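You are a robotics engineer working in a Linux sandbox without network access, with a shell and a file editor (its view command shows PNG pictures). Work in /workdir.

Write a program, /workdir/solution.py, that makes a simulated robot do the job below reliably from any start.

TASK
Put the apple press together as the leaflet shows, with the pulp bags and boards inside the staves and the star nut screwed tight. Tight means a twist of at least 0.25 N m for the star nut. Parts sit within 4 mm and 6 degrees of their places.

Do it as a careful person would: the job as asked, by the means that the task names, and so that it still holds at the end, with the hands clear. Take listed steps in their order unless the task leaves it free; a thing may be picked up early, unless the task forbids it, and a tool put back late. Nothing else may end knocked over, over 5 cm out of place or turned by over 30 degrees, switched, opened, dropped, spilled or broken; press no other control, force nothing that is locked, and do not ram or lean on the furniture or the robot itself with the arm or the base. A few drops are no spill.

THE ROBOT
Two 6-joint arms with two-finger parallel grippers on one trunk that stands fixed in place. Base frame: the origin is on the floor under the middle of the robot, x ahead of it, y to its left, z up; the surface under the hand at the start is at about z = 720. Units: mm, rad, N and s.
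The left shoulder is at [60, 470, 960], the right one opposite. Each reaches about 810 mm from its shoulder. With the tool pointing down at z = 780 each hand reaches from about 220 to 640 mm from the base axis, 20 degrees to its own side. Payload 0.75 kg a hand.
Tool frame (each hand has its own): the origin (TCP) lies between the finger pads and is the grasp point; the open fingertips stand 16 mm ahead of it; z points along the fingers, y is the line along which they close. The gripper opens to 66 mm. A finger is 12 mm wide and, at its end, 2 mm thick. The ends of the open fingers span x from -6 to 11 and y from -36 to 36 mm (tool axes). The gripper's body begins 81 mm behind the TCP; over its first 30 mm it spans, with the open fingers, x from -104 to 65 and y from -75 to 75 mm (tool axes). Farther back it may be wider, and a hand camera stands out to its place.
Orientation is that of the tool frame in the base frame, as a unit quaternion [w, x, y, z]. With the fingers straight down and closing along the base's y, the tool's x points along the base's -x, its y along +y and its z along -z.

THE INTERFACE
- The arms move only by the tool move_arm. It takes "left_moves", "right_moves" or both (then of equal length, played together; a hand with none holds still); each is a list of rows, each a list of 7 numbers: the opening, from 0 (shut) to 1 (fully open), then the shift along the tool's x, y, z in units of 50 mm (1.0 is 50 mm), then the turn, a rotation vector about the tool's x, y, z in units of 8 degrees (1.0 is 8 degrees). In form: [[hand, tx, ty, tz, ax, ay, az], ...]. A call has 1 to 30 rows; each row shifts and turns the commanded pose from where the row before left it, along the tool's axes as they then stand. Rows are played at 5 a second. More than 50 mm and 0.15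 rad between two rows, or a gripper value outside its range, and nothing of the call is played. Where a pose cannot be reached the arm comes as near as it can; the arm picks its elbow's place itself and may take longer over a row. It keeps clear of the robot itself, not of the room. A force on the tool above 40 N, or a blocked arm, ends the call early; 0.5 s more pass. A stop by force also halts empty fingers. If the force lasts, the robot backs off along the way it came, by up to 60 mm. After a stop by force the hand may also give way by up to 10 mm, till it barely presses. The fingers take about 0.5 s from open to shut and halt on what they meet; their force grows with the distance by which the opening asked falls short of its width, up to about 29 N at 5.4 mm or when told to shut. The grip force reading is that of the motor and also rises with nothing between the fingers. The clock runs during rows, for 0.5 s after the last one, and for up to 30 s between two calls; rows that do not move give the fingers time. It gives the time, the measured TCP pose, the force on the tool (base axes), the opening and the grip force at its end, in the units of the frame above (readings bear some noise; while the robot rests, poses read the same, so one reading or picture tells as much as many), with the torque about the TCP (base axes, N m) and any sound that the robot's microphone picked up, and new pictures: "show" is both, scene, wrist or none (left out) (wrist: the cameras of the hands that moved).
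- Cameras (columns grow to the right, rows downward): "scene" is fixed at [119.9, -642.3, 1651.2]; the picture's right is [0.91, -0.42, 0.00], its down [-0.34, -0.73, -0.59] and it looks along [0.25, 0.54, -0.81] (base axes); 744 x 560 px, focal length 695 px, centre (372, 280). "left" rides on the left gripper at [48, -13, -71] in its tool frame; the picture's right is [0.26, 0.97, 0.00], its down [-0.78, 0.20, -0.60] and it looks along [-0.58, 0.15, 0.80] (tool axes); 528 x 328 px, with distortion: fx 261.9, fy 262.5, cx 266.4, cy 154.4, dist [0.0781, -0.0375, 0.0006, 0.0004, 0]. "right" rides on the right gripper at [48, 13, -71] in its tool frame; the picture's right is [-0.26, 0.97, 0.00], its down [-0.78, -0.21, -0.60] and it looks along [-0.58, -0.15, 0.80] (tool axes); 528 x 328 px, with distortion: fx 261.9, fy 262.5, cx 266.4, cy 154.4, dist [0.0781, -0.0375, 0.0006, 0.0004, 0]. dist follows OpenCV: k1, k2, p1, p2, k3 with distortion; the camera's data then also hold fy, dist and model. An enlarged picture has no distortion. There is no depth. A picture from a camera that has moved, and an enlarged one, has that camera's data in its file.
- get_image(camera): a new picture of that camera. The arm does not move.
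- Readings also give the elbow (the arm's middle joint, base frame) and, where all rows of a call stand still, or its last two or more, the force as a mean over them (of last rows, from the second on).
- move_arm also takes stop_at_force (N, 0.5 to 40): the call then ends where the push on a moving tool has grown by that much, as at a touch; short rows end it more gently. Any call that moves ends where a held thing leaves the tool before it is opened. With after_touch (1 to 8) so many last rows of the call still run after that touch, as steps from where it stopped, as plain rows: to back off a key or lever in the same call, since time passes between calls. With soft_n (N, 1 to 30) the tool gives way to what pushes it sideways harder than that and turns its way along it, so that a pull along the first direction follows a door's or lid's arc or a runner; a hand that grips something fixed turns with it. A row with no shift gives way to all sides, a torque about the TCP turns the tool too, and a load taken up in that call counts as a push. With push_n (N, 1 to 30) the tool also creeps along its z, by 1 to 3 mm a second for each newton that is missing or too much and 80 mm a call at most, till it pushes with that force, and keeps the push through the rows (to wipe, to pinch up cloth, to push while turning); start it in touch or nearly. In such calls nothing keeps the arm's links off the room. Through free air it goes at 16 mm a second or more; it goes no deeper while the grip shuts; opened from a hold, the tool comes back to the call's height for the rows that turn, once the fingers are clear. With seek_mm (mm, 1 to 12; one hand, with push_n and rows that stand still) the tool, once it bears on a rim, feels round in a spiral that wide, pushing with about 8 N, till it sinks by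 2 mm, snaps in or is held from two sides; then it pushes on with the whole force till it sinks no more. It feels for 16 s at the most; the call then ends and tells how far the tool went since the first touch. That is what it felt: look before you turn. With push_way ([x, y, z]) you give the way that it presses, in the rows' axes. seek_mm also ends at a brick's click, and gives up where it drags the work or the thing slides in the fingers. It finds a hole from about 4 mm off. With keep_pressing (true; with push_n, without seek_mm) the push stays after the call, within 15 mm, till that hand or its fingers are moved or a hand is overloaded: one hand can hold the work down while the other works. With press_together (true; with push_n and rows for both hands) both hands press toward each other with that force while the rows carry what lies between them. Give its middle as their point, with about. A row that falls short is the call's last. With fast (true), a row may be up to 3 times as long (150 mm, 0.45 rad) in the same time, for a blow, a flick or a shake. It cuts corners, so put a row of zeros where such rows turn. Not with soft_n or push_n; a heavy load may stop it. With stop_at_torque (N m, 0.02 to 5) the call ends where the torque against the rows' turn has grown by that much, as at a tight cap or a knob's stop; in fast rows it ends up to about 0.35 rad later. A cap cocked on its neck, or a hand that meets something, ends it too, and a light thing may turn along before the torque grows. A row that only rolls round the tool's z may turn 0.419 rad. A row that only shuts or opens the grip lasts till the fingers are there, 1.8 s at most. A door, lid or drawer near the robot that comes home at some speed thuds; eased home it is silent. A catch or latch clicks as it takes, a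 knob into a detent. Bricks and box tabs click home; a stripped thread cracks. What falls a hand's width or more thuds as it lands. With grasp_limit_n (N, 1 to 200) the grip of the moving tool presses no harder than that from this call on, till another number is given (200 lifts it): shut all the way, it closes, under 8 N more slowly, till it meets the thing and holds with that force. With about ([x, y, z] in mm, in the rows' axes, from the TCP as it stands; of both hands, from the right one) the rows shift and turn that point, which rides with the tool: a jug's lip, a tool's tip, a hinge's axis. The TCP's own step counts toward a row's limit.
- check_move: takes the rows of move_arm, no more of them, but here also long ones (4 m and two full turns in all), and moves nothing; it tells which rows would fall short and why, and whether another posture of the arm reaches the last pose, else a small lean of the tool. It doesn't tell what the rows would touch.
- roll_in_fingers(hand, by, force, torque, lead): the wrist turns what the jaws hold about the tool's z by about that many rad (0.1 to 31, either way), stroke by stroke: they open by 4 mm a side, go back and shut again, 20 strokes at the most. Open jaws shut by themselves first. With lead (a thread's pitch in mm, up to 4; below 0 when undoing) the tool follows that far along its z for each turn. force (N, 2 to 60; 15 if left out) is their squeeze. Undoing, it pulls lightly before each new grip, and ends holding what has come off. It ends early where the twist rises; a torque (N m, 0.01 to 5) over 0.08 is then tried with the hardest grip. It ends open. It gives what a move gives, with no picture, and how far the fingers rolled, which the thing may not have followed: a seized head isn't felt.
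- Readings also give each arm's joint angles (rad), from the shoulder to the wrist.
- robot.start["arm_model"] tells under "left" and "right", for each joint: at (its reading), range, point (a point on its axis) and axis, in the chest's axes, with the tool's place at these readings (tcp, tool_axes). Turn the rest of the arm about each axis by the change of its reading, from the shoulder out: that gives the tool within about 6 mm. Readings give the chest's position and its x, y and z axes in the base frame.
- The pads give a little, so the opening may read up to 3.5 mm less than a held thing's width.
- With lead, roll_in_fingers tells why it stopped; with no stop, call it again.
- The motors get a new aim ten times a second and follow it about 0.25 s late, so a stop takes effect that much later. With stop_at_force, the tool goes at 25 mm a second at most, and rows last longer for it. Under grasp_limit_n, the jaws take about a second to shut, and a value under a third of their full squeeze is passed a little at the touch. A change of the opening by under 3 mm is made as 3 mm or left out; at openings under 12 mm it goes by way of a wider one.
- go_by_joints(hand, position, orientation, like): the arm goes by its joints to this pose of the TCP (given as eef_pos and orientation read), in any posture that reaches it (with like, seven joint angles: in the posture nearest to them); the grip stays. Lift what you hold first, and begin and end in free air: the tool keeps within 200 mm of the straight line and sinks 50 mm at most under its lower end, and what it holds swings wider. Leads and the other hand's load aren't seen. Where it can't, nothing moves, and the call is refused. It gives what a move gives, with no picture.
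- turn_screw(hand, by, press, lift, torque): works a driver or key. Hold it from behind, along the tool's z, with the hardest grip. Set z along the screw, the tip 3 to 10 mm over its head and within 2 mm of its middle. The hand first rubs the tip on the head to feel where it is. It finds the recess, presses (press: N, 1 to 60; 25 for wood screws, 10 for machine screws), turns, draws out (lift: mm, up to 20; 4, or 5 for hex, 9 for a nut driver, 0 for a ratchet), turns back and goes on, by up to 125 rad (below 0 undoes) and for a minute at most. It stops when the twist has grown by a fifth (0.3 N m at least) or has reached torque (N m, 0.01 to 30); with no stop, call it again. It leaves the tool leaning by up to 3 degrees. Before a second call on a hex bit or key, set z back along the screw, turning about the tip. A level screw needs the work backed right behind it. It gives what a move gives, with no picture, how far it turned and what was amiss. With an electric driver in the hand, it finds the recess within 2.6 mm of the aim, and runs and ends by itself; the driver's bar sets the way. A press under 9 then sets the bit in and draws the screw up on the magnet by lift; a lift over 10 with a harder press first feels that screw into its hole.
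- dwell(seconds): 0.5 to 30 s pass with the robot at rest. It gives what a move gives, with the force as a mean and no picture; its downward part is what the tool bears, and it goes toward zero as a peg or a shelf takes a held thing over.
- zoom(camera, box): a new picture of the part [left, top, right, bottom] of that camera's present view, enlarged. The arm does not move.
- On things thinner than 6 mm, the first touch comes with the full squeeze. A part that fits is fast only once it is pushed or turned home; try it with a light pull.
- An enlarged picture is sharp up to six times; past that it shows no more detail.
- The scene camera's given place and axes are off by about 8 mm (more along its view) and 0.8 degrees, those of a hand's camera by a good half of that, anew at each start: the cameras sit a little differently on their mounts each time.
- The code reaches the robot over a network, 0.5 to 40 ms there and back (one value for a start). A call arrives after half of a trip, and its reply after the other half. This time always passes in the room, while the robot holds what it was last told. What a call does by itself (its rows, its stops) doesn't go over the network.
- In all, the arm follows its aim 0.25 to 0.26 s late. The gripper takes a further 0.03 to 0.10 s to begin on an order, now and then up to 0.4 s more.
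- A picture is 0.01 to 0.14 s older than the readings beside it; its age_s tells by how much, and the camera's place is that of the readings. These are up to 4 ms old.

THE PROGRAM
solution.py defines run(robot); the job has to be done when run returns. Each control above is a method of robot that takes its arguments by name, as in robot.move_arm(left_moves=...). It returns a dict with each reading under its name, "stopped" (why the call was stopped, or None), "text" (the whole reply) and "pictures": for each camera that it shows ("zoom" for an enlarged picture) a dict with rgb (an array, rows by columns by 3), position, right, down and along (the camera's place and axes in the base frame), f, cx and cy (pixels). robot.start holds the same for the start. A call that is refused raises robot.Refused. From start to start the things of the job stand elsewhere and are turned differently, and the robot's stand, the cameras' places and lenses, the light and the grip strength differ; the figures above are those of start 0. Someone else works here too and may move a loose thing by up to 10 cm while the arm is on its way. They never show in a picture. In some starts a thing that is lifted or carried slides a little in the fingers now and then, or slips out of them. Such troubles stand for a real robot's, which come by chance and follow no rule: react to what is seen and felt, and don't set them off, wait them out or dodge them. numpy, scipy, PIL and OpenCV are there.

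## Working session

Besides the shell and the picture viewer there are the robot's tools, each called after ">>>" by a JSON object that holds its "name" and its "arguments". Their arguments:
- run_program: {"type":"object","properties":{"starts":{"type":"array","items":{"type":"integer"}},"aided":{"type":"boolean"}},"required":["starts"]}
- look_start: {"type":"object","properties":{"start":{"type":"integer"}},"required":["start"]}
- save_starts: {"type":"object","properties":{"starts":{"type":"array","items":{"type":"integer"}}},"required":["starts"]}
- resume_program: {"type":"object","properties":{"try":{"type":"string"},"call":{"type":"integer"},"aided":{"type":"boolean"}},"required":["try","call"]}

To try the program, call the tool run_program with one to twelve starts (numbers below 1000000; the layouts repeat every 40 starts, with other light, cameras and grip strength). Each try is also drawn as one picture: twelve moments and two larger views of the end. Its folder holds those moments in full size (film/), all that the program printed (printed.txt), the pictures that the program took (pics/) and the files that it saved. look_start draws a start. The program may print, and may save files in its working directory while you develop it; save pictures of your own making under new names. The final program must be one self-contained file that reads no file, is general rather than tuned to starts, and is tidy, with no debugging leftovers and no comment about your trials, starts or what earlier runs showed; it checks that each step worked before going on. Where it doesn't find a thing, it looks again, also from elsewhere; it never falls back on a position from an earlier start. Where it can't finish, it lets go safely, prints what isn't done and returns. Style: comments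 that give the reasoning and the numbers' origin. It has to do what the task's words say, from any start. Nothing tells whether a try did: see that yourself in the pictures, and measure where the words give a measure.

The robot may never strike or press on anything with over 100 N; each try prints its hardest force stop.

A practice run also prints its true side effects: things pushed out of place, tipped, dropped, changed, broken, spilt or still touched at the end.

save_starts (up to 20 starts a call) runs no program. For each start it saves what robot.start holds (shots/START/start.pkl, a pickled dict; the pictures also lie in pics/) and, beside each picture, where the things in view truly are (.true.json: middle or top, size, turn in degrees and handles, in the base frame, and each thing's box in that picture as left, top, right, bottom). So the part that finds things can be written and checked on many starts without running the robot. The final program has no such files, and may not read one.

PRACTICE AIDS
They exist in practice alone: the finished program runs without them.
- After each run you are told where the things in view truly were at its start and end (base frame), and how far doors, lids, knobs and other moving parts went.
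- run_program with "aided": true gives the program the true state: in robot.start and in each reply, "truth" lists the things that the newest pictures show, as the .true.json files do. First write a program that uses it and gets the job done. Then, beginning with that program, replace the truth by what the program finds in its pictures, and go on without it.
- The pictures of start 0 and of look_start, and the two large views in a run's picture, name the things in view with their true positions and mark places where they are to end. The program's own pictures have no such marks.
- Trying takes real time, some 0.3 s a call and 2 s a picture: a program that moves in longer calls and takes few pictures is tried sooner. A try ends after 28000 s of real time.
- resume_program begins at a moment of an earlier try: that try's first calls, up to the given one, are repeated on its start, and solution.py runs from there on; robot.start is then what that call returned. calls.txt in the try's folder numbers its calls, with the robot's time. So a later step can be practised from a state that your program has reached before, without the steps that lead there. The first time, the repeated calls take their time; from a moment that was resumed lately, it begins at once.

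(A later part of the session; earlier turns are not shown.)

View /tmp/v.png

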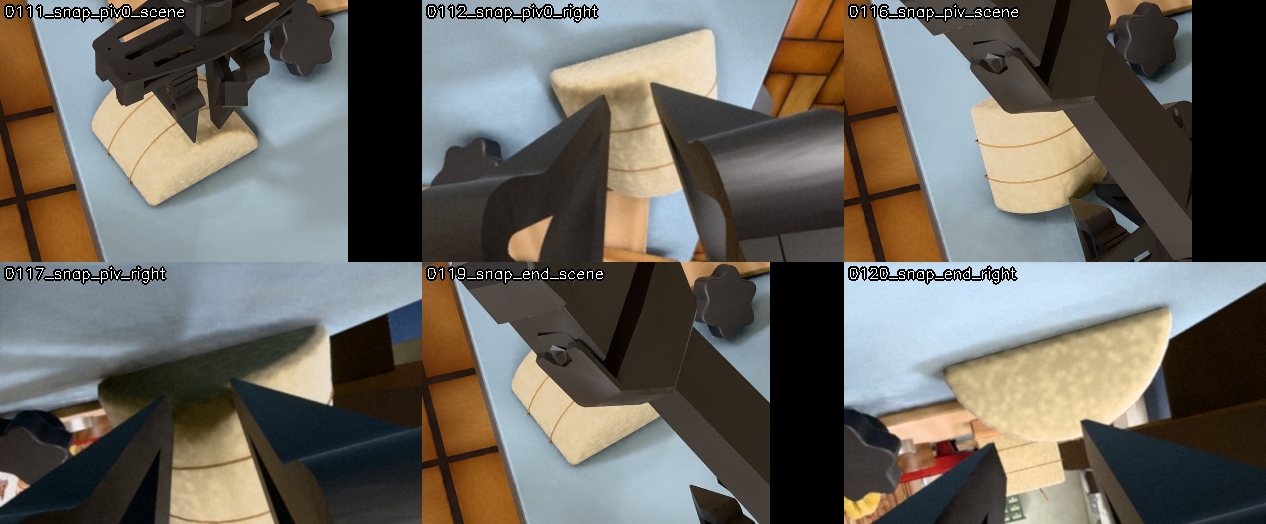

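```bash
cd /workdir && ls && wc -l src/*.py && ls dev && ls runs | tail -15
```

```text
dev
pics
runs
shots
solution.py
src
start0
   100 src/p10_geometry.py
   165 src/p15_bodies.py
    73 src/p20_kinematics.py
   126 src/p30_shapes.py
   132 src/p40_belief.py
   302 src/p45_pictures.py
   241 src/p50_arm.py
   166 src/p60_cell.py
    73 src/p65_search.py
   179 src/p70_grasps.py
   379 src/p72_survey.py
   165 src/p74_plans.py
   275 src/p75_hands.py
   228 src/p90_job.py
  2604 total
build.py
cal9.pkl
cal9.py
d.py
dv.py
e_lib.py
feas.py
feas2.py
feas3.py
h_job.py
harness.py
kin1.py
lay
lg.sh
lib0.py
m.py
mk.sh
mock.py
mont.py
pan1.py
pan2.py
pl.py
rt.py
servo.py
shape.py
sub.py
t_e1.py
t_e2.py
t_e3.py
t_e4.py
t_job.py
t_n1.py
t_n2.py
t_n3.py
t_n4.py
t_res.py
t_snap.py
t_survey.py
t_sv.py
t_sv2.py
v0.py
why.py
x_bag.py
x_lib.py
043_start14
043_start17
043_start18
043_start2
043_start3
043_start4
043_start5
043_start9
044_start7
045_start7
046_start7
047_start7
048_start7
049_start7
050_start7
```

```bash
cd /workdir && cat src/p90_job.py
```

```text
# --------------------------------------------------------------------- job

NUT_DOWN = 171.5        # the washer's top, over the table
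TWIST = 0.45            # N m beyond the joints' friction.  The task asks 0.25; at about 1.1 the whole press turns.
FREE_RUN = rad(1200)    # the nut has 4 1/4 turns to go, so after its first stroke it surely runs free this far
CREEP = rad(4)          # a tight nut's twist grows by 0.1 N m a degree, so such a step cannot turn the press


class Job(Hands):
    """The leaflet's steps, each part checked in its place before the next."""

    def __init__(self, robot):
        super().__init__(robot)
        self.tight, self.turned = False, 0.0
        self.friction = [0.15]      # the torques read on the nut while it ran free

    def held(self):
        return [arm.load for arm in self.arms if arm.load]

    def haunts(self, thing):
        """The hollows under a thing into which it may have dropped: its seats, and the sockets of the staves."""
        places = [self.pan.T @ seat.local for step in STEPS for seat in self.open_seats(step) if seat.kind is thing.kind]
        if thing.kind is STAVE:
            places += [T for T in self.all_of(TRAY)[0].T @ SOCKETS if self.vacant(STAVE, T)]
        aside = [np.linalg.norm((apply(T, thing.kind.mesh.middle) - thing.middle)[:2]) for T in places]
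        return [places[k] for k in np.argsort(aside)[:2] if aside[k] < 25]

    def find_again(self, thing):
        """Look for a thing that was moved or has fallen: where it was, then near there, then all over the table."""
        x, y, _ = thing.middle
        arm, thing.seat = thing.holder, None
        places = [thing.T] if thing in self.things and not arm else []
        self.things = [t for t in self.things if t is not thing]
        if arm:
            thing.put(thing.T, spread(4, 4))
            arm.load = None
            self.let_go(arm, arm.gripped + 8)
        for T in places or self.haunts(thing):
            thing.put(T, spread(4, 4))
            self.things.append(thing)
            if not self.confirm([thing]):
                return
            self.things.remove(thing)
        near = np.clip([x - 140, x + 140, y - 140, y + 140], WORK_AREA[[0, 0, 2, 2]], WORK_AREA[[1, 1, 3, 3]])
        for region in (near, WORK_AREA):
            if not self.hunt([thing], self.cover(region, 3), region):
                return
        raise Stuck(f"a {thing.kind.name} was lost")

    def draw_off(self, arm):
        """Get an arm that was stopped off whatever it has met."""
        if arm.dropped:
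            raise Lost(arm.load)
        if arm.load:
            arm.glide(shift(z=25) @ arm.tool, gain=0)
        else:
            self.let_go(arm, arm.width + 8)

    def attempt(self, step, *arguments):
        """Try a step.  If it is cut short, make sure again of where things are and return None."""
        try:
            return step(*arguments)
        except Stuck as trouble:
            print("Trying another way:", trouble)
            return None
        except (Interrupted, Lost) as trouble:
            troubles = [trouble]
        for _ in range(6):
            try:
                if isinstance(troubles[-1], Lost):
                    self.find_again(troubles[-1].thing)
                else:
                    self.draw_off(troubles[-1].arm)
                troubles.pop()
            except (Interrupted, Lost) as trouble:
                troubles = [t for t in troubles if isinstance(t, Lost)] + [trouble]
            if not troubles:
                return None
        raise Stuck("one mishap led to another")

    def move_once(self, seat, things, detour, whim, leeway):
        """One transfer towards a seat.  Returns the thing if it was put down, else None."""
        transfer = self.plan(seat, self.held() or things, detour, whim)
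        thing = transfer.source.thing
        if not (thing.holder or self.take(transfer)):
            return None
        if not self.deliver(transfer, leeway if transfer.target.seat else (10, 2.5)):
            return None
        if not self.look(thing, [spread(0.5, 0.5), spread((4, 4, 1), (2, 2, 5)), spread((8, 8, 2), 10)]):
            raise Lost(thing)
        return thing

    def settle(self, thing, seat):
        """From now on it goes with the pan.  What it rests on tells its height and level better than a picture."""
        x, y, _ = thing.middle
        middle = thing.kind.mesh.middle
        level = shift(x, y, TABLE + seat.local[2, 3] + middle[2]) @ turn(Z, heading(thing.T)) @ shift(*-middle)
        thing.put(level, spread(0.8, 0.8), self.pan)
        thing.seat = seat

    def fill(self, seat):
        things, stops, failures = self.loose(seat.kind), 0, 0
        for attempt in range(25):
            # The task allows 4 mm and 6 degrees.  Some of that is kept for what the cameras may miss, and a
            # board has to leave room for the staves as well.
            leeway = np.minimum(np.array((2.0, 3.2) if seat.kind is BOARD else (2.8, 4.0)) + attempt / 12, (3.2, 4.8))
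            # Each stop makes another less welcome, lest a part be passed to and fro; a hold that keeps failing is given up.
            detour = -DETOUR if self.held() and failures % 6 == 5 else DETOUR * 3 ** min(stops, 3)
            moved = self.attempt(self.move_once, seat, things, detour, min(0.4 * failures, 1.5), leeway)
            for thing in self.loose(seat.kind):
                if not thing.holder and (misfit(thing, self.pan.T @ seat.local) < leeway + 0.5).all():
                    return self.settle(thing, seat)
            things, stops, failures = ([moved], stops + 1, 0) if moved else (things, stops, failures + 1)
        raise Stuck(f"a {seat.kind.name} would not go into its place")

    # The nut.

    def follow_nut(self, nut):
        """See how far round and down the nut is.  Returns its height over the washer."""
        if not self.look(nut, [spread((0.5, 0.5, 1), (0.3, 0.3, 4)), spread(3, (2, 2, 15))]):
            raise Lost(nut)
        return nut.T[2, 3] - TABLE - NUT_DOWN

    def spin(self, arm, nut, tool, stroke):
        """A quick stroke on a nut that should run free.  If it does not, all further strokes are slow."""
        try:
            self.wind(arm, tool, nut.T, stroke, gain=0, stop_at_torque=TWIST)
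            free = arm.torque < TWIST
        except Interrupted:
            free = False
        self.turned += stroke if free else FREE_RUN

    def creep(self, arm, nut, tool, stroke):
        """A stroke of small steps.  It ends, with the nut tight, where the twist has grown and the hand is held back."""
        for step in range(round(stroke / CREEP)):
            start = wound(tool, nut.T, step * CREEP)
            self.wind(arm, start, nut.T, CREEP, gain=0)
            twist, behind = arm.torque - max(np.median(self.friction), 0.15), heading(arm.tool @ inv(start)) + CREEP
            if twist > TWIST and (behind > rad(1.5) or twist > 1.8 * TWIST):
                self.tight = True
                return
            self.friction.append(arm.torque)

    def screw(self, nut):
        """Stroke by stroke, with the hand leaning as far as its reach demands."""
        berths = [Berth(self, nut, nut.T, [], 8.5, toll, stroke=stroke) for toll, stroke in STROKES]
        grip = Transfer(self.arms, [(berth, Held(nut, berth.grasps)) for berth in berths])
        if not grip:
            raise Stuck("no hand can turn the nut")
        arm, stroke = grip.chosen().arm, grip.source.stroke
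        self.watch(arm, samples(nut), self.sweep(arm, nut.T @ grip.grasp, nut.T, stroke), nut)
        if not self.reach(grip):
            return
        start = nut.T
        for _ in range(round(3 * 2 * math.pi / stroke)):
            height, tool = self.follow_nut(nut), nut.T @ grip.grasp
            # A nut that has slipped round is taken anew.
            if apart(arm.tool, tool)[1] > 8 or apart(nut.T, start)[1] > 15 or not arm.pinch(grip.width):
                break
            quick = self.turned + stroke <= FREE_RUN and height > 1.5
            (self.spin if quick else self.creep)(arm, nut, shift(z=-1) @ tool, stroke)
            turned = wrap(heading(tool @ inv(arm.tool)) - stroke / 2) + stroke / 2
            nut.put(wound(nut.T, nut.T, turned) @ turn(Z, stroke), spread((0.5, 0.5, 1), (0.5, 0.5, 2)), self.pan)
            arm.set_opening(FULL_OPENING)
            if turned < stroke - rad(6) or self.tight:
                break
            end = shift(z=-PITCH * stroke / (2 * math.pi)) @ wound(tool, nut.T, stroke)
            self.wind(arm, end, nut.T, -stroke, gain=0.3)
        self.let_go(arm, FULL_OPENING)

    def tighten(self):
        nut, = self.all_of(NUT)
        for _ in range(10):
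            if np.linalg.norm((nut.T - self.pan.T)[:2, 3]) > 8:
                nut.seat, self.turned = None, 0.0
                self.fill(NUT_SEAT)
            nut.seat = NUT_SEAT
            self.attempt(self.screw, nut)
            if self.tight:
                return
        raise Stuck("the nut would not come tight")

    # The whole job.

    def put_in(self, kind):
        self.later = self.order(kind)
        for seat in list(self.later):
            del self.later[seat]
            self.fill(seat)

    def work(self):
        for arm in self.arms:
            arm.anchor()
        self.survey()
        for kind in dict.fromkeys(step[0].kind for step in STEPS):
            self.put_in(kind)
        self.tighten()

    def undone(self):
        names = [seat.kind.name for step in STEPS for seat in self.open_seats(step)]
        parts = [f"put in {names.count(name)} x {name}" for name in dict.fromkeys(names)]
        return ", ".join(parts + ["screw the nut tight"] * (not self.tight))

    def put_aside(self, thing):
        """Stand or lay a held thing on the table; failing that, set it down on the table just as it is held."""
        rests = [rest for rest, _ in thing.kind.rests]
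        for _ in range(6):
            if thing.holder:
                self.attempt(self.deliver, self.park(self.source(thing), rests + [thing.kind.resting(thing.T)]), (30, 30))

    def withdraw(self):
        """Leave with empty hands, clear of the work."""
        for thing in self.held():
            self.put_aside(thing)
        for arm in sorted(self.arms, key=lambda a: np.linalg.norm(a.tool[:3, 3] - shoulder(a.sign))):
            self.go(arm, HOME)


def run(robot):
    job = Job(robot)
    for step in (job.work, job.withdraw):
        try:
            step()
        except (Stuck, Lost, Interrupted, robot.Refused) as trouble:
            print("Stopped:", trouble)
    print("Not done: " + job.undone() if job.undone() else "The press is put together and its nut is tight.")
```

```bash
cd /workdir && cat src/p75_hands.py src/p74_plans.py
```

```text
# ---------------------------------------------------------------- handling

PRESS = 16.0        # mm by which a command may lead a thing that is held up; the soft arm then presses with 10 to 20 N


class Lost(Exception):
    """A thing is not where it was thought to be, on the table or in the hand."""

    def __init__(self, thing):
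        super().__init__(f"a {thing.kind.name} is not where it was")
        self.thing = thing


def misfit(thing, T):
    """How far (mm, degrees) a thing is from a pose, or from the nearest that its symmetry makes the same."""
    D = inv(T) @ thing.T
    period = GRASPS[thing.kind].period
    twist = 0 if thing.kind in (BLOCK, WASHER, NUT) else math.degrees(wrap(heading(D), period))
    off = thing.middle - apply(T, thing.kind.mesh.middle)
    off[2] = max(abs(off[2]) - 2.5, 0)      # what it rests on sets its height, which pictures tell to 2.5 mm
    return np.array([np.linalg.norm(off), math.hypot(lean(D), twist)])


def wound(T, nut, angle):
    """The pose T as it is carried along when a nut at the pose `nut` is turned clockwise down its thread."""
    x, y = nut[:2, 3]
    return shift(x, y, -PITCH * angle / (2 * math.pi)) @ turn(Z, -angle) @ shift(-x, -y) @ T


class Hands(Planner):
    """Taking things up and putting them down, under the eyes of all three cameras."""

    def __init__(self, robot):
        super().__init__(robot)
        self.sighted = {}       # each camera's pose when it was last corrected by the pan

    # Looking.

    def sees(self, camera, thing):
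        return self.in_sight(camera.T, camera, samples(thing), self.bodies(but=[thing]) + self.robot_solids())

    def pictures_of(self, thing):
        """New pictures from those cameras that have a thing in sight, each first corrected by the pan if it can be."""
        pictures = []
        for camera in self.cameras:
            if self.sees(camera, thing) > 0.2:
                fresh = camera in self.sighted and apart(camera.T, self.sighted[camera])[0] < 10
                if (thing is not self.pan and not fresh and self.sees(camera, self.pan) > 0.2
                        and self.sight_pan([self.picture(camera, samples(self.pan))])):
                    self.sighted[camera] = camera.T
                pictures.append(self.picture(camera, samples(thing), 14))
        return pictures

    def look(self, thing, doubts, about=None, least=LIKE_ENOUGH - 0.05):
        """Fit a thing anew, allowing that it has moved by each of `doubts` in turn.  Returns whether it was seen.

        A wider doubt wins only by a clearly better fit, as it gives more room to a false one.
        """
        pictures = self.pictures_of(thing)
        if not pictures:
            return False
        before, best = self.belief.P.copy(), (least - 0.05, None, None)
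        for doubt in doubts:
            thing.loosen(doubt, about)
            fit = self.fit(thing, pictures)
            if fit.likeness > best[0] + 0.05:
                best = fit.likeness, fit, self.belief.P
            self.belief.P = before.copy()
            if fit.likeness > 0.5 and fit.surprise < 4.5:
                break
        if best[1]:
            self.belief.P = best[2]
            best[1].accept()
        return bool(best[1])

    def look_in_hand(self, arm):
        """See how a thing sits in the fingers now: it can slide along the pads and turn between them."""
        thing = arm.load
        doubts = [spread((1, 0.2, 1), (0.3, 1.5, 0.3)), spread((4, 0.5, 4), (1.5, 6, 1.5)), spread((8, 1, 8), (4, 18, 4))]
        if arm.dropped:
            raise Lost(thing)
        return self.look(thing, doubts, arm.tool @ shift(*PAD))

    def check_pan(self):
        """The pan stands free, so it may have been shifted with all that is in it."""
        shares = {camera: self.sees(camera, self.pan) for camera in self.cameras}
        # Filled, it shows mostly faint edges: its likeness is then about 0.3, and under 0.1 if it is 3 mm off.
        if self.look(self.pan, [spread((mm, mm, 0), (0, 0, mm / 2)) for mm in (0.15, 3, 14)], least=0.2):
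            self.sighted.update({camera: camera.T for camera in shares if shares[camera] > 0.2})
        elif max(shares.values()) > 0.5:
            raise Lost(self.pan)

    def watch(self, arm, points, postures, thing, anew=False):
        """Have the other hand's camera on these points of a thing, well clear of these postures of this arm.

        A held thing turns most easily about the line along which the fingers close, which shows best along that line.
        """
        other, closing = self.other(arm), arm.tool_at(postures[0])[:3, 1]
        avoid = Placed([s for q in postures for s in arm.with_load(q)])
        screens = arm.solids(postures[0])
        eye = other.camera.T
        if (not anew and np.linalg.norm(eye[:3, 3] - points.mean(0)) < 400 and abs(eye[:3, 2] @ closing) > 0.4
                and Placed(other.solids()).gap(avoid, 40) >= 40
                and self.in_sight(eye, other.camera, points, self.bodies([thing]) + screens + other.solids()) > 0.7):
            return

        def cost(T, _):
            sameness = np.maximum(0, 1 - np.linalg.norm(T[:, :3, 3] - eye[:3, 3], axis=1) / 150)
            return -2.5 * np.abs(T[:, :3, 2] @ closing) + 5 * anew * sameness

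        for share, far in ((0.85, 340), (0.6, 430), (0.35, 600)):
            q = self.viewpoint(other, points, (210, far), (10, 60), cost, share, [thing], avoid, screens)
            way = q is not None and self.route(other, other.q, q)
            if way:
                return other.follow(other.through(way))
        self.go(other, HOME)

    # Taking.

    def approach(self, arm, T):
        """Go to a tool pose, the other arm drawing back if it stands too near."""
        q, other = arm.joints_for(T), self.other(arm)
        if Placed(arm.with_load(q)).gap(Placed(other.solids()), 35) < 35:
            self.go(other, HOME)
        self.go(arm, q)

    def bring(self, arm, T, onward, point, within, tries):
        """Home in on the tool pose T till a point (tool axes) is so near its line towards the pose `onward`.

        Returns how near it came.
        """
        way = unit(onward[:3, 3] - T[:3, 3])
        for k in range(tries + 1):
            miss = apply(arm.tool, point) - apply(T, point)
            aside = np.linalg.norm(np.cross(miss, way))
            if (aside < within * (1 + 0.25 * max(k - 3, 0)) and abs(miss @ way) < 2.5) or k == tries:
                return aside
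            arm.home_in(T, onward)

    def reach(self, transfer):
        """Bring the open fingers round a thing.  Returns False if it is no longer where the plan took it to be."""
        arm, thing = transfer.arm, transfer.source.thing
        opening = min(transfer.width + 2 * transfer.source.room, FULL_OPENING)
        if abs(arm.opening - opening) > 3:
            arm.set_opening(opening)
        arm.anchor()
        self.approach(arm, thing.T @ transfer.grasp @ shift(z=-BACK))
        planned = thing.T
        if not self.look(thing, [spread((1, 1, 0.3), (0.3, 0.3, 1)), spread((6, 6, 1), (1, 1, 8))]):
            raise Lost(thing)
        if (np.array(apart(thing.T, planned)) > (6, 8)).any():
            return False
        tool = thing.T @ transfer.grasp
        # The hand is put in line while its fingertips are still short of the thing, and once more round it.
        for short, within in ((26, 1.5), (0, 2.0)):
            arm.glide(tool @ shift(z=-short), speed=0.35)
            self.bring(arm, tool @ shift(z=-short), tool @ shift(z=10), PAD, within, 3)
        return True

    def take(self, transfer):
        arm, berth, thing = transfer.arm, transfer.source, transfer.source.thing
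        if not self.reach(transfer):
            return False
        if not arm.pinch(transfer.width):
            self.let_go(arm, transfer.width + 2 * berth.room)
            raise Lost(thing)
        self.hold(arm, thing)
        # Pinched askew, it may or may not turn square to the pads.
        askew = math.degrees(math.acos(np.abs(transfer.grasp[:3, 1]).max()))
        thing.loosen(spread(0, (0, 0, 0.6 * askew)), thing.T @ pose(apply(transfer.grasp, PAD)))
        arm.glide(*[w @ arm.tool for w in berth.way], speed=0.35)
        return True

    def hold(self, arm, thing):
        """The pads centre the thing and turn it square to them; along them it may be anywhere near."""
        arm.load, arm.gripped = thing, arm.width
        thing.put(thing.T, spread(0, 0), arm)
        thing.loosen(spread((2, 1.2, 2), (1.5, 3, 2)), arm.tool @ shift(*PAD))

    # Putting down.

    def let_go(self, arm, opening):
        if arm.load:
            arm.load.put(arm.load.T, spread(1, 1))
        arm.load = None
        arm.set_opening(opening)
        arm.glide(arm.tool @ shift(z=-BACK), gain=0)

    def arrive(self, transfer):
        """Bring the held thing to just over the mouth of its berth.  Returns False if the plan no longer holds."""
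        arm, berth, thing = transfer.arm, transfer.target, transfer.arm.load

        def tool(way):
            return way @ transfer.goal @ inv(thing.local)

        def steady():
            """Whether the thing is seen, and sits in the fingers much as the plan took it to."""
            if not self.look_in_hand(arm):
                self.watch(arm, points, postures, thing, anew=True)
                if not self.look_in_hand(arm):
                    raise Lost(thing)
            return (np.array(apart(inv(thing.local), transfer.grasp)) < (4, 4)).all()

        low, high = berth.way[0], berth.way[-1]
        postures = [arm.joints_for(tool(w)) for w in berth.way + [shift(z=60) @ high]]
        postures += self.sweep(arm, tool(np.eye(4)), transfer.goal, berth.stroke)
        points = np.r_[samples(thing, low @ transfer.goal), samples(thing, high @ transfer.goal)]
        self.watch(arm, points, postures, thing)
        self.check_pan()
        if (np.array(apart(self.pan.T, berth.landmark)) > (5, 4)).any():
            return False
        if berth.seat:
            transfer.goal = self.pan.T @ inv(berth.landmark) @ transfer.goal
        self.approach(arm, tool(high))
        if not steady():
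            return False
        arm.glide(*[tool(w) for w in berth.way[::-1]], speed=0.35, gain=0.4)
        within = berth.seat.within if berth.seat else 3
        if steady() and self.bring(arm, tool(low), tool(np.eye(4)), thing.local[:3, 3], within, 6) < within + 1.2:
            return True
        arm.glide(*[w @ inv(low) @ arm.tool for w in berth.way[1:]], speed=0.35, gain=0)
        return False

    def sink(self, arm, goal, height):
        """Push the held thing down, by its command, till it would be so high over the pose `goal` or is held up."""
        while True:
            left = arm.load.T[2, 3] - goal[2, 3] - height
            step = min(left, PRESS - arm.lead)
            if step > 1:
                arm.nudge(*[-Z * s for s in np.linspace(0, step, math.ceil(step / 3) + 1)[1:]])
            if step <= 1 or step == left:
                return arm.load.T[2, 3] - goal[2, 3]

    def enter(self, arm, goal, mouth):
        """Get the held thing through the mouth of its seat.  Returns whether it went in.

        Where it catches, the soft arm presses it on the rim with some 7 N while a small circle finds the opening.
        """
        height = self.sink(arm, goal, max(mouth - 11, 0))
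        for radius in (2.5, 3.5):
            if height > mouth - 5.5:
                arm.nudge(*[radius * (rot(Z * rad(a)) @ X) for a in range(0, 361, 45)], np.zeros(3))
                height = arm.load.T[2, 3] - goal[2, 3]
        return height <= mouth - 5.5

    def sweep(self, arm, T, nut, angle):
        """Postures all through a stroke from the tool pose T, and drawn back from those."""
        return [arm.joints_for(wound(T, nut, a) @ shift(z=z))
                for a in np.arange(0, angle + 0.01, rad(30)) for z in (0, -BACK)]

    def wind(self, arm, T, nut, angle, pace=7, **options):
        """Take the tool from pose T round a nut at that pose, at so many degrees a row."""
        poses = [wound(T, nut, angle * share) for share in eased(abs(angle) / rad(pace))]
        arm.follow(list(arm.joints_for(np.array(poses))), **options)

    def deliver(self, transfer, leeway):
        """Put the held thing down within `leeway` (mm, degrees) of its berth.  Returns False if it is still held."""
        if not self.arrive(transfer):
            return False
        arm, berth, thing, goal = transfer.arm, transfer.target, transfer.arm.load, transfer.goal
        mouth = berth.seat.mouth if berth.seat else 0
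        if not mouth or self.enter(arm, goal, mouth):
            # Pressed hard, the arm would give way sideways and drag the thing along.
            if self.sink(arm, goal, -1.0) > 2.5 and mouth:
                self.sink(arm, goal, -2.0)
            if berth.stroke:
                self.wind(arm, shift(z=-2) @ goal @ inv(thing.local), goal, berth.stroke, gain=0)
            if self.look_in_hand(arm) and (misfit(thing, goal) < leeway).all():
                self.let_go(arm, arm.gripped + 1 + 2 * berth.room)
                return True
        rise = shift(z=goal[2, 3] - thing.T[2, 3])
        arm.glide(*[w @ rise @ arm.tool for w in berth.way], speed=0.3, gain=0)
        return False


# ------------------------------------------------------------------- plans

class Seat:
    """A part's place in the press, given in the pan's axes.

    The part begins to enter it `mouth` mm higher up and has to be `within` so many mm of its line by then.
    Each of `ways` is (cost, points in the seat's axes from just over the mouth out into free air), and each
    of `strokes` is (cost, angle by which the part is turned there before it is let go).
    """

    def __init__(self, kind, local, mouth, within, room, ways, strokes=((0, 0),)):
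        self.kind, self.local, self.mouth, self.within, self.room = kind, local, mouth, within, room
        self.ways, self.strokes = ways, strokes


def on_spindle(kind, z):
    mouth = SPINDLE_TOP - z
    return Seat(kind, shift(z=z), mouth, 0.9, 5, [(0, [(0, 0, mouth + 4.5), (0, 0, mouth + 32)]),
                                                  (0.4, [(0, 0, mouth + 4.5), (0, 0, mouth + 16)])])


def beside_spindle(z):
    """Ways for a half-round part: in from outside or, where the arm is too short for that, along its flat face."""
    return [(toll, [(0, 0, z), (0, 1, z + 18), (x, y, z + 21)]) for x, y, toll in ((0, 25, 0), (25, 7, 1), (-25, 7, 1))]


# A stave that came straight down could catch on the board, 4 mm beside it.  So it comes in low: from outside
# or, where the arm is too short for that, from the side on which there is no stave yet.
STAVE_WAYS = [(toll + extra, [(0, 0, 23), (2, 0, high - 2), (x, y, high)])
              for high, extra in ((55, 0), (36, 0.3)) for x, y, toll in ((22, 0, 0), (9, 22, 0.2), (9, -22, 0.2))]
BAG_SEATS = [Seat(BAG, turn(Z, a) @ shift(z=FLOOR), 18.5, 1.3, 3, beside_spindle(24)) for a in (0, math.pi)]
BOARD_SEATS = [Seat(BOARD, turn(Z, a) @ shift(z=115), 0, 1.3, 3, beside_spindle(6)) for a in (0, math.pi)]
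STAVE_SEATS = [Seat(STAVE, turn(Z, rad(30 * k)) @ shift(POCKET_RADIUS, 0, FLOOR), 18.5, 0.9, 3, STAVE_WAYS)
               for k in range(12)]
HOOP_SEAT = Seat(HOOP, shift(z=132), 18, 0.9, 4, [(0, [(0, 0, 22), (0, 0, 68)])])
BLOCK_SEAT, WASHER_SEAT = on_spindle(BLOCK, 131), on_spindle(WASHER, 159.5)
# The nut is first set on the spindle's top.  It is turned by whole sixths, so that the grip is the same each time.
STROKES = [(0, rad(120)), (0.8, rad(60))]
NUT_SEAT = Seat(NUT, shift(z=SPINDLE_TOP - 1), 0, 0.9, 8.5, [(0, [(0, 0, 5.5), (0, 0, 30)])], STROKES)
# The leaflet's steps 2 to 9.  Within a step the order is free.
STEPS = [BAG_SEATS, BOARD_SEATS, STAVE_SEATS[:6], STAVE_SEATS[6:], [HOOP_SEAT], [BLOCK_SEAT], [WASHER_SEAT], [NUT_SEAT]]
DETOUR = 2.0        # what it costs to put a thing down on the way and take it anew


class Planner(Survey):
    """Choosing the order of the parts, and for each the arm, the grasp and any stop on the way."""

    def __init__(self, robot):
        super().__init__(robot)
        self.later = {}         # the seats for the present kind of part that are still to come, and their berths

    def loose(self, kind):
        return [t for t in self.all_of(kind) if t.seat is None]

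    def open_seats(self, seats):
        return [seat for seat in seats if all(thing.seat is not seat for thing in self.things)]

    def source(self, thing):
        """The fingers open well clear of a thing, unless it is in the pan or something else is too close for that."""
        if thing.holder:
            return Held(thing, GRASPS[thing.kind].only(inv(thing.local), thing.holder.width + 1))
        for room in (8.5, 5, 3)[2 * int(np.linalg.norm((thing.middle - self.pan.T[:3, 3])[:2]) < 80):]:
            berth = Berth(self, thing, thing.T, [(0, 0, 20), (0, 0, 45)], room)
            if self.taking(berth) < 2 * DETOUR:
                break
        return berth

    def taking(self, source):
        return Transfer(self.arms, [(source, Held(source.thing, source.grasps))]).cost

    def ration(self, sources):
        """Put a toll on those of some like parts that later seats will need.

        Many a seat is within reach of one arm only, and so is many a part.
        """
        costs = np.array([[min(Transfer(self.arms, [(source, b) for b in berths], 3 * DETOUR).cost, 3 * DETOUR)
                           for berths in self.later.values()] for source in sources])
        without = [np.delete(costs, k, 0) for k in range(len(sources))]
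        tolls = [rest[linear_sum_assignment(rest)].sum() for rest in without]
        for source, toll in zip(sources, tolls):
            source.toll = toll - min(tolls)

    def berths(self, seat, thing):
        T = self.pan.T @ seat.local
        berths = [Berth(self, thing, T, np.array(way) @ T[:3, :3].T, seat.room, toll + extra, seat, stroke)
                  for toll, way in seat.ways for extra, stroke in seat.strokes]
        return [b for b in berths if Placed(thing.solids(b.way[-1] @ T)).gap(b.obstacles, 8) >= 8]

    def order(self, kind):
        """The open seats for a kind, with their berths, in an order in which no part is in the way of a later one.

        It is found backwards: with all of them filled, the part that is easiest to take out goes in last.
        """
        steps = [self.open_seats(step) for step in STEPS if step[0].kind is kind]
        things, order = list(self.things), {}
        parts = {seat: copy.copy(self.probe) for step in steps for seat in step}
        for seat, part in parts.items():
            part.kind, part.local = kind, self.pan.T @ seat.local

        def cost(seat):
            return Transfer(self.arms, [(Held(parts[seat], GRASPS[kind]), berth) for berth in berths[seat]]).cost

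        for step in steps[::-1]:
            for _ in step:
                self.things = things + list(parts.values())
                berths = {seat: self.berths(seat, parts[seat]) for seat in step if seat in parts}
                last = min(berths, key=cost)
                order = {last: berths[last], **order}
                del parts[last]
        self.things = things
        return order

    def stations(self, thing, rests, count):
        """Up to so many berths, drawn at random round the pan, at which a thing can be left in one of these poses."""
        others = Placed([s for t in self.things if t is not thing and not t.holder
                         for s in t.solids()[t.kind in (MAT, TRAY):]] + [(STAND, np.eye(4))])
        for _ in range(30 * count):
            rest = rests[self.random.integers(len(rests))]
            x, y = self.random.normal((self.pan.T[0, 3] - 60, self.pan.T[1, 3] / 2), (100, 190))
            place = shift(x, y) @ turn(Z, self.random.uniform(-math.pi, math.pi))
            level = self.level_under(thing.kind, place, rest)
            gap = Placed(thing.solids(shift(z=level) @ place @ rest)).gap(others, 45) if level else 0
            if gap > 12 and count:
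                count -= 1
                yield Berth(self, thing, shift(z=level) @ place @ rest, [(0, 0, 6), (0, 0, 36)], 6, (45 - gap) / 60)

    def park(self, source, rests):
        """A transfer to any station, in the first of these poses for which there is one."""
        for rest in rests:
            transfer = Transfer(self.arms, [(source, station) for station in self.stations(source.thing, [rest], 80)])
            if transfer:
                return transfer.chosen()
        raise Stuck(f"no way was found to move a {source.thing.kind.name}")

    def plan(self, seat, things, detour=DETOUR, whim=0.0):
        """The first transfer on the cheapest way of one of these things to a seat, directly or by a station.

        Random tolls of up to `whim` keep a choice that has failed from being made over and over.
        """
        sources, targets = [self.source(thing) for thing in things], self.berths(seat, things[0])
        if len(sources) > 1:
            self.ration(sources)
        for source in sources:
            source.toll += self.random.uniform(0, whim, len(source.grasps.costs))
        for target in targets:
            target.toll += self.random.uniform(0, whim)
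        best = Transfer(self.arms, [(s, t) for s in sources for t in targets])
        if best.cost < detour + 0.5:
            return best.chosen()
        total, rests = best.cost, [rest for rest, _ in seat.kind.rests]
        taking = {s: self.taking(s) for s in sources}
        source = min(sources, key=taking.get)
        # A stave is laid on its face or on its edge, whichever suits the next grasp; all else is left upright.
        for n, station in enumerate(self.stations(source.thing, rests if seat.kind is STAVE else rests[:1], 900)):
            if total <= taking[source] + detour or (n >= 200 and total < np.inf):
                break
            first = Transfer(self.arms, [(source, station)], total - detour)
            if first:
                second = Transfer(self.arms, [(station, t) for t in targets], total - detour - first.cost)
                if second:
                    best, total = first, first.cost + second.cost + detour
        # If one stop will not do, the thing is moved anyhow, and upright if it can be: from there it may.
        return best.chosen() if best else self.park(source, rests)
```

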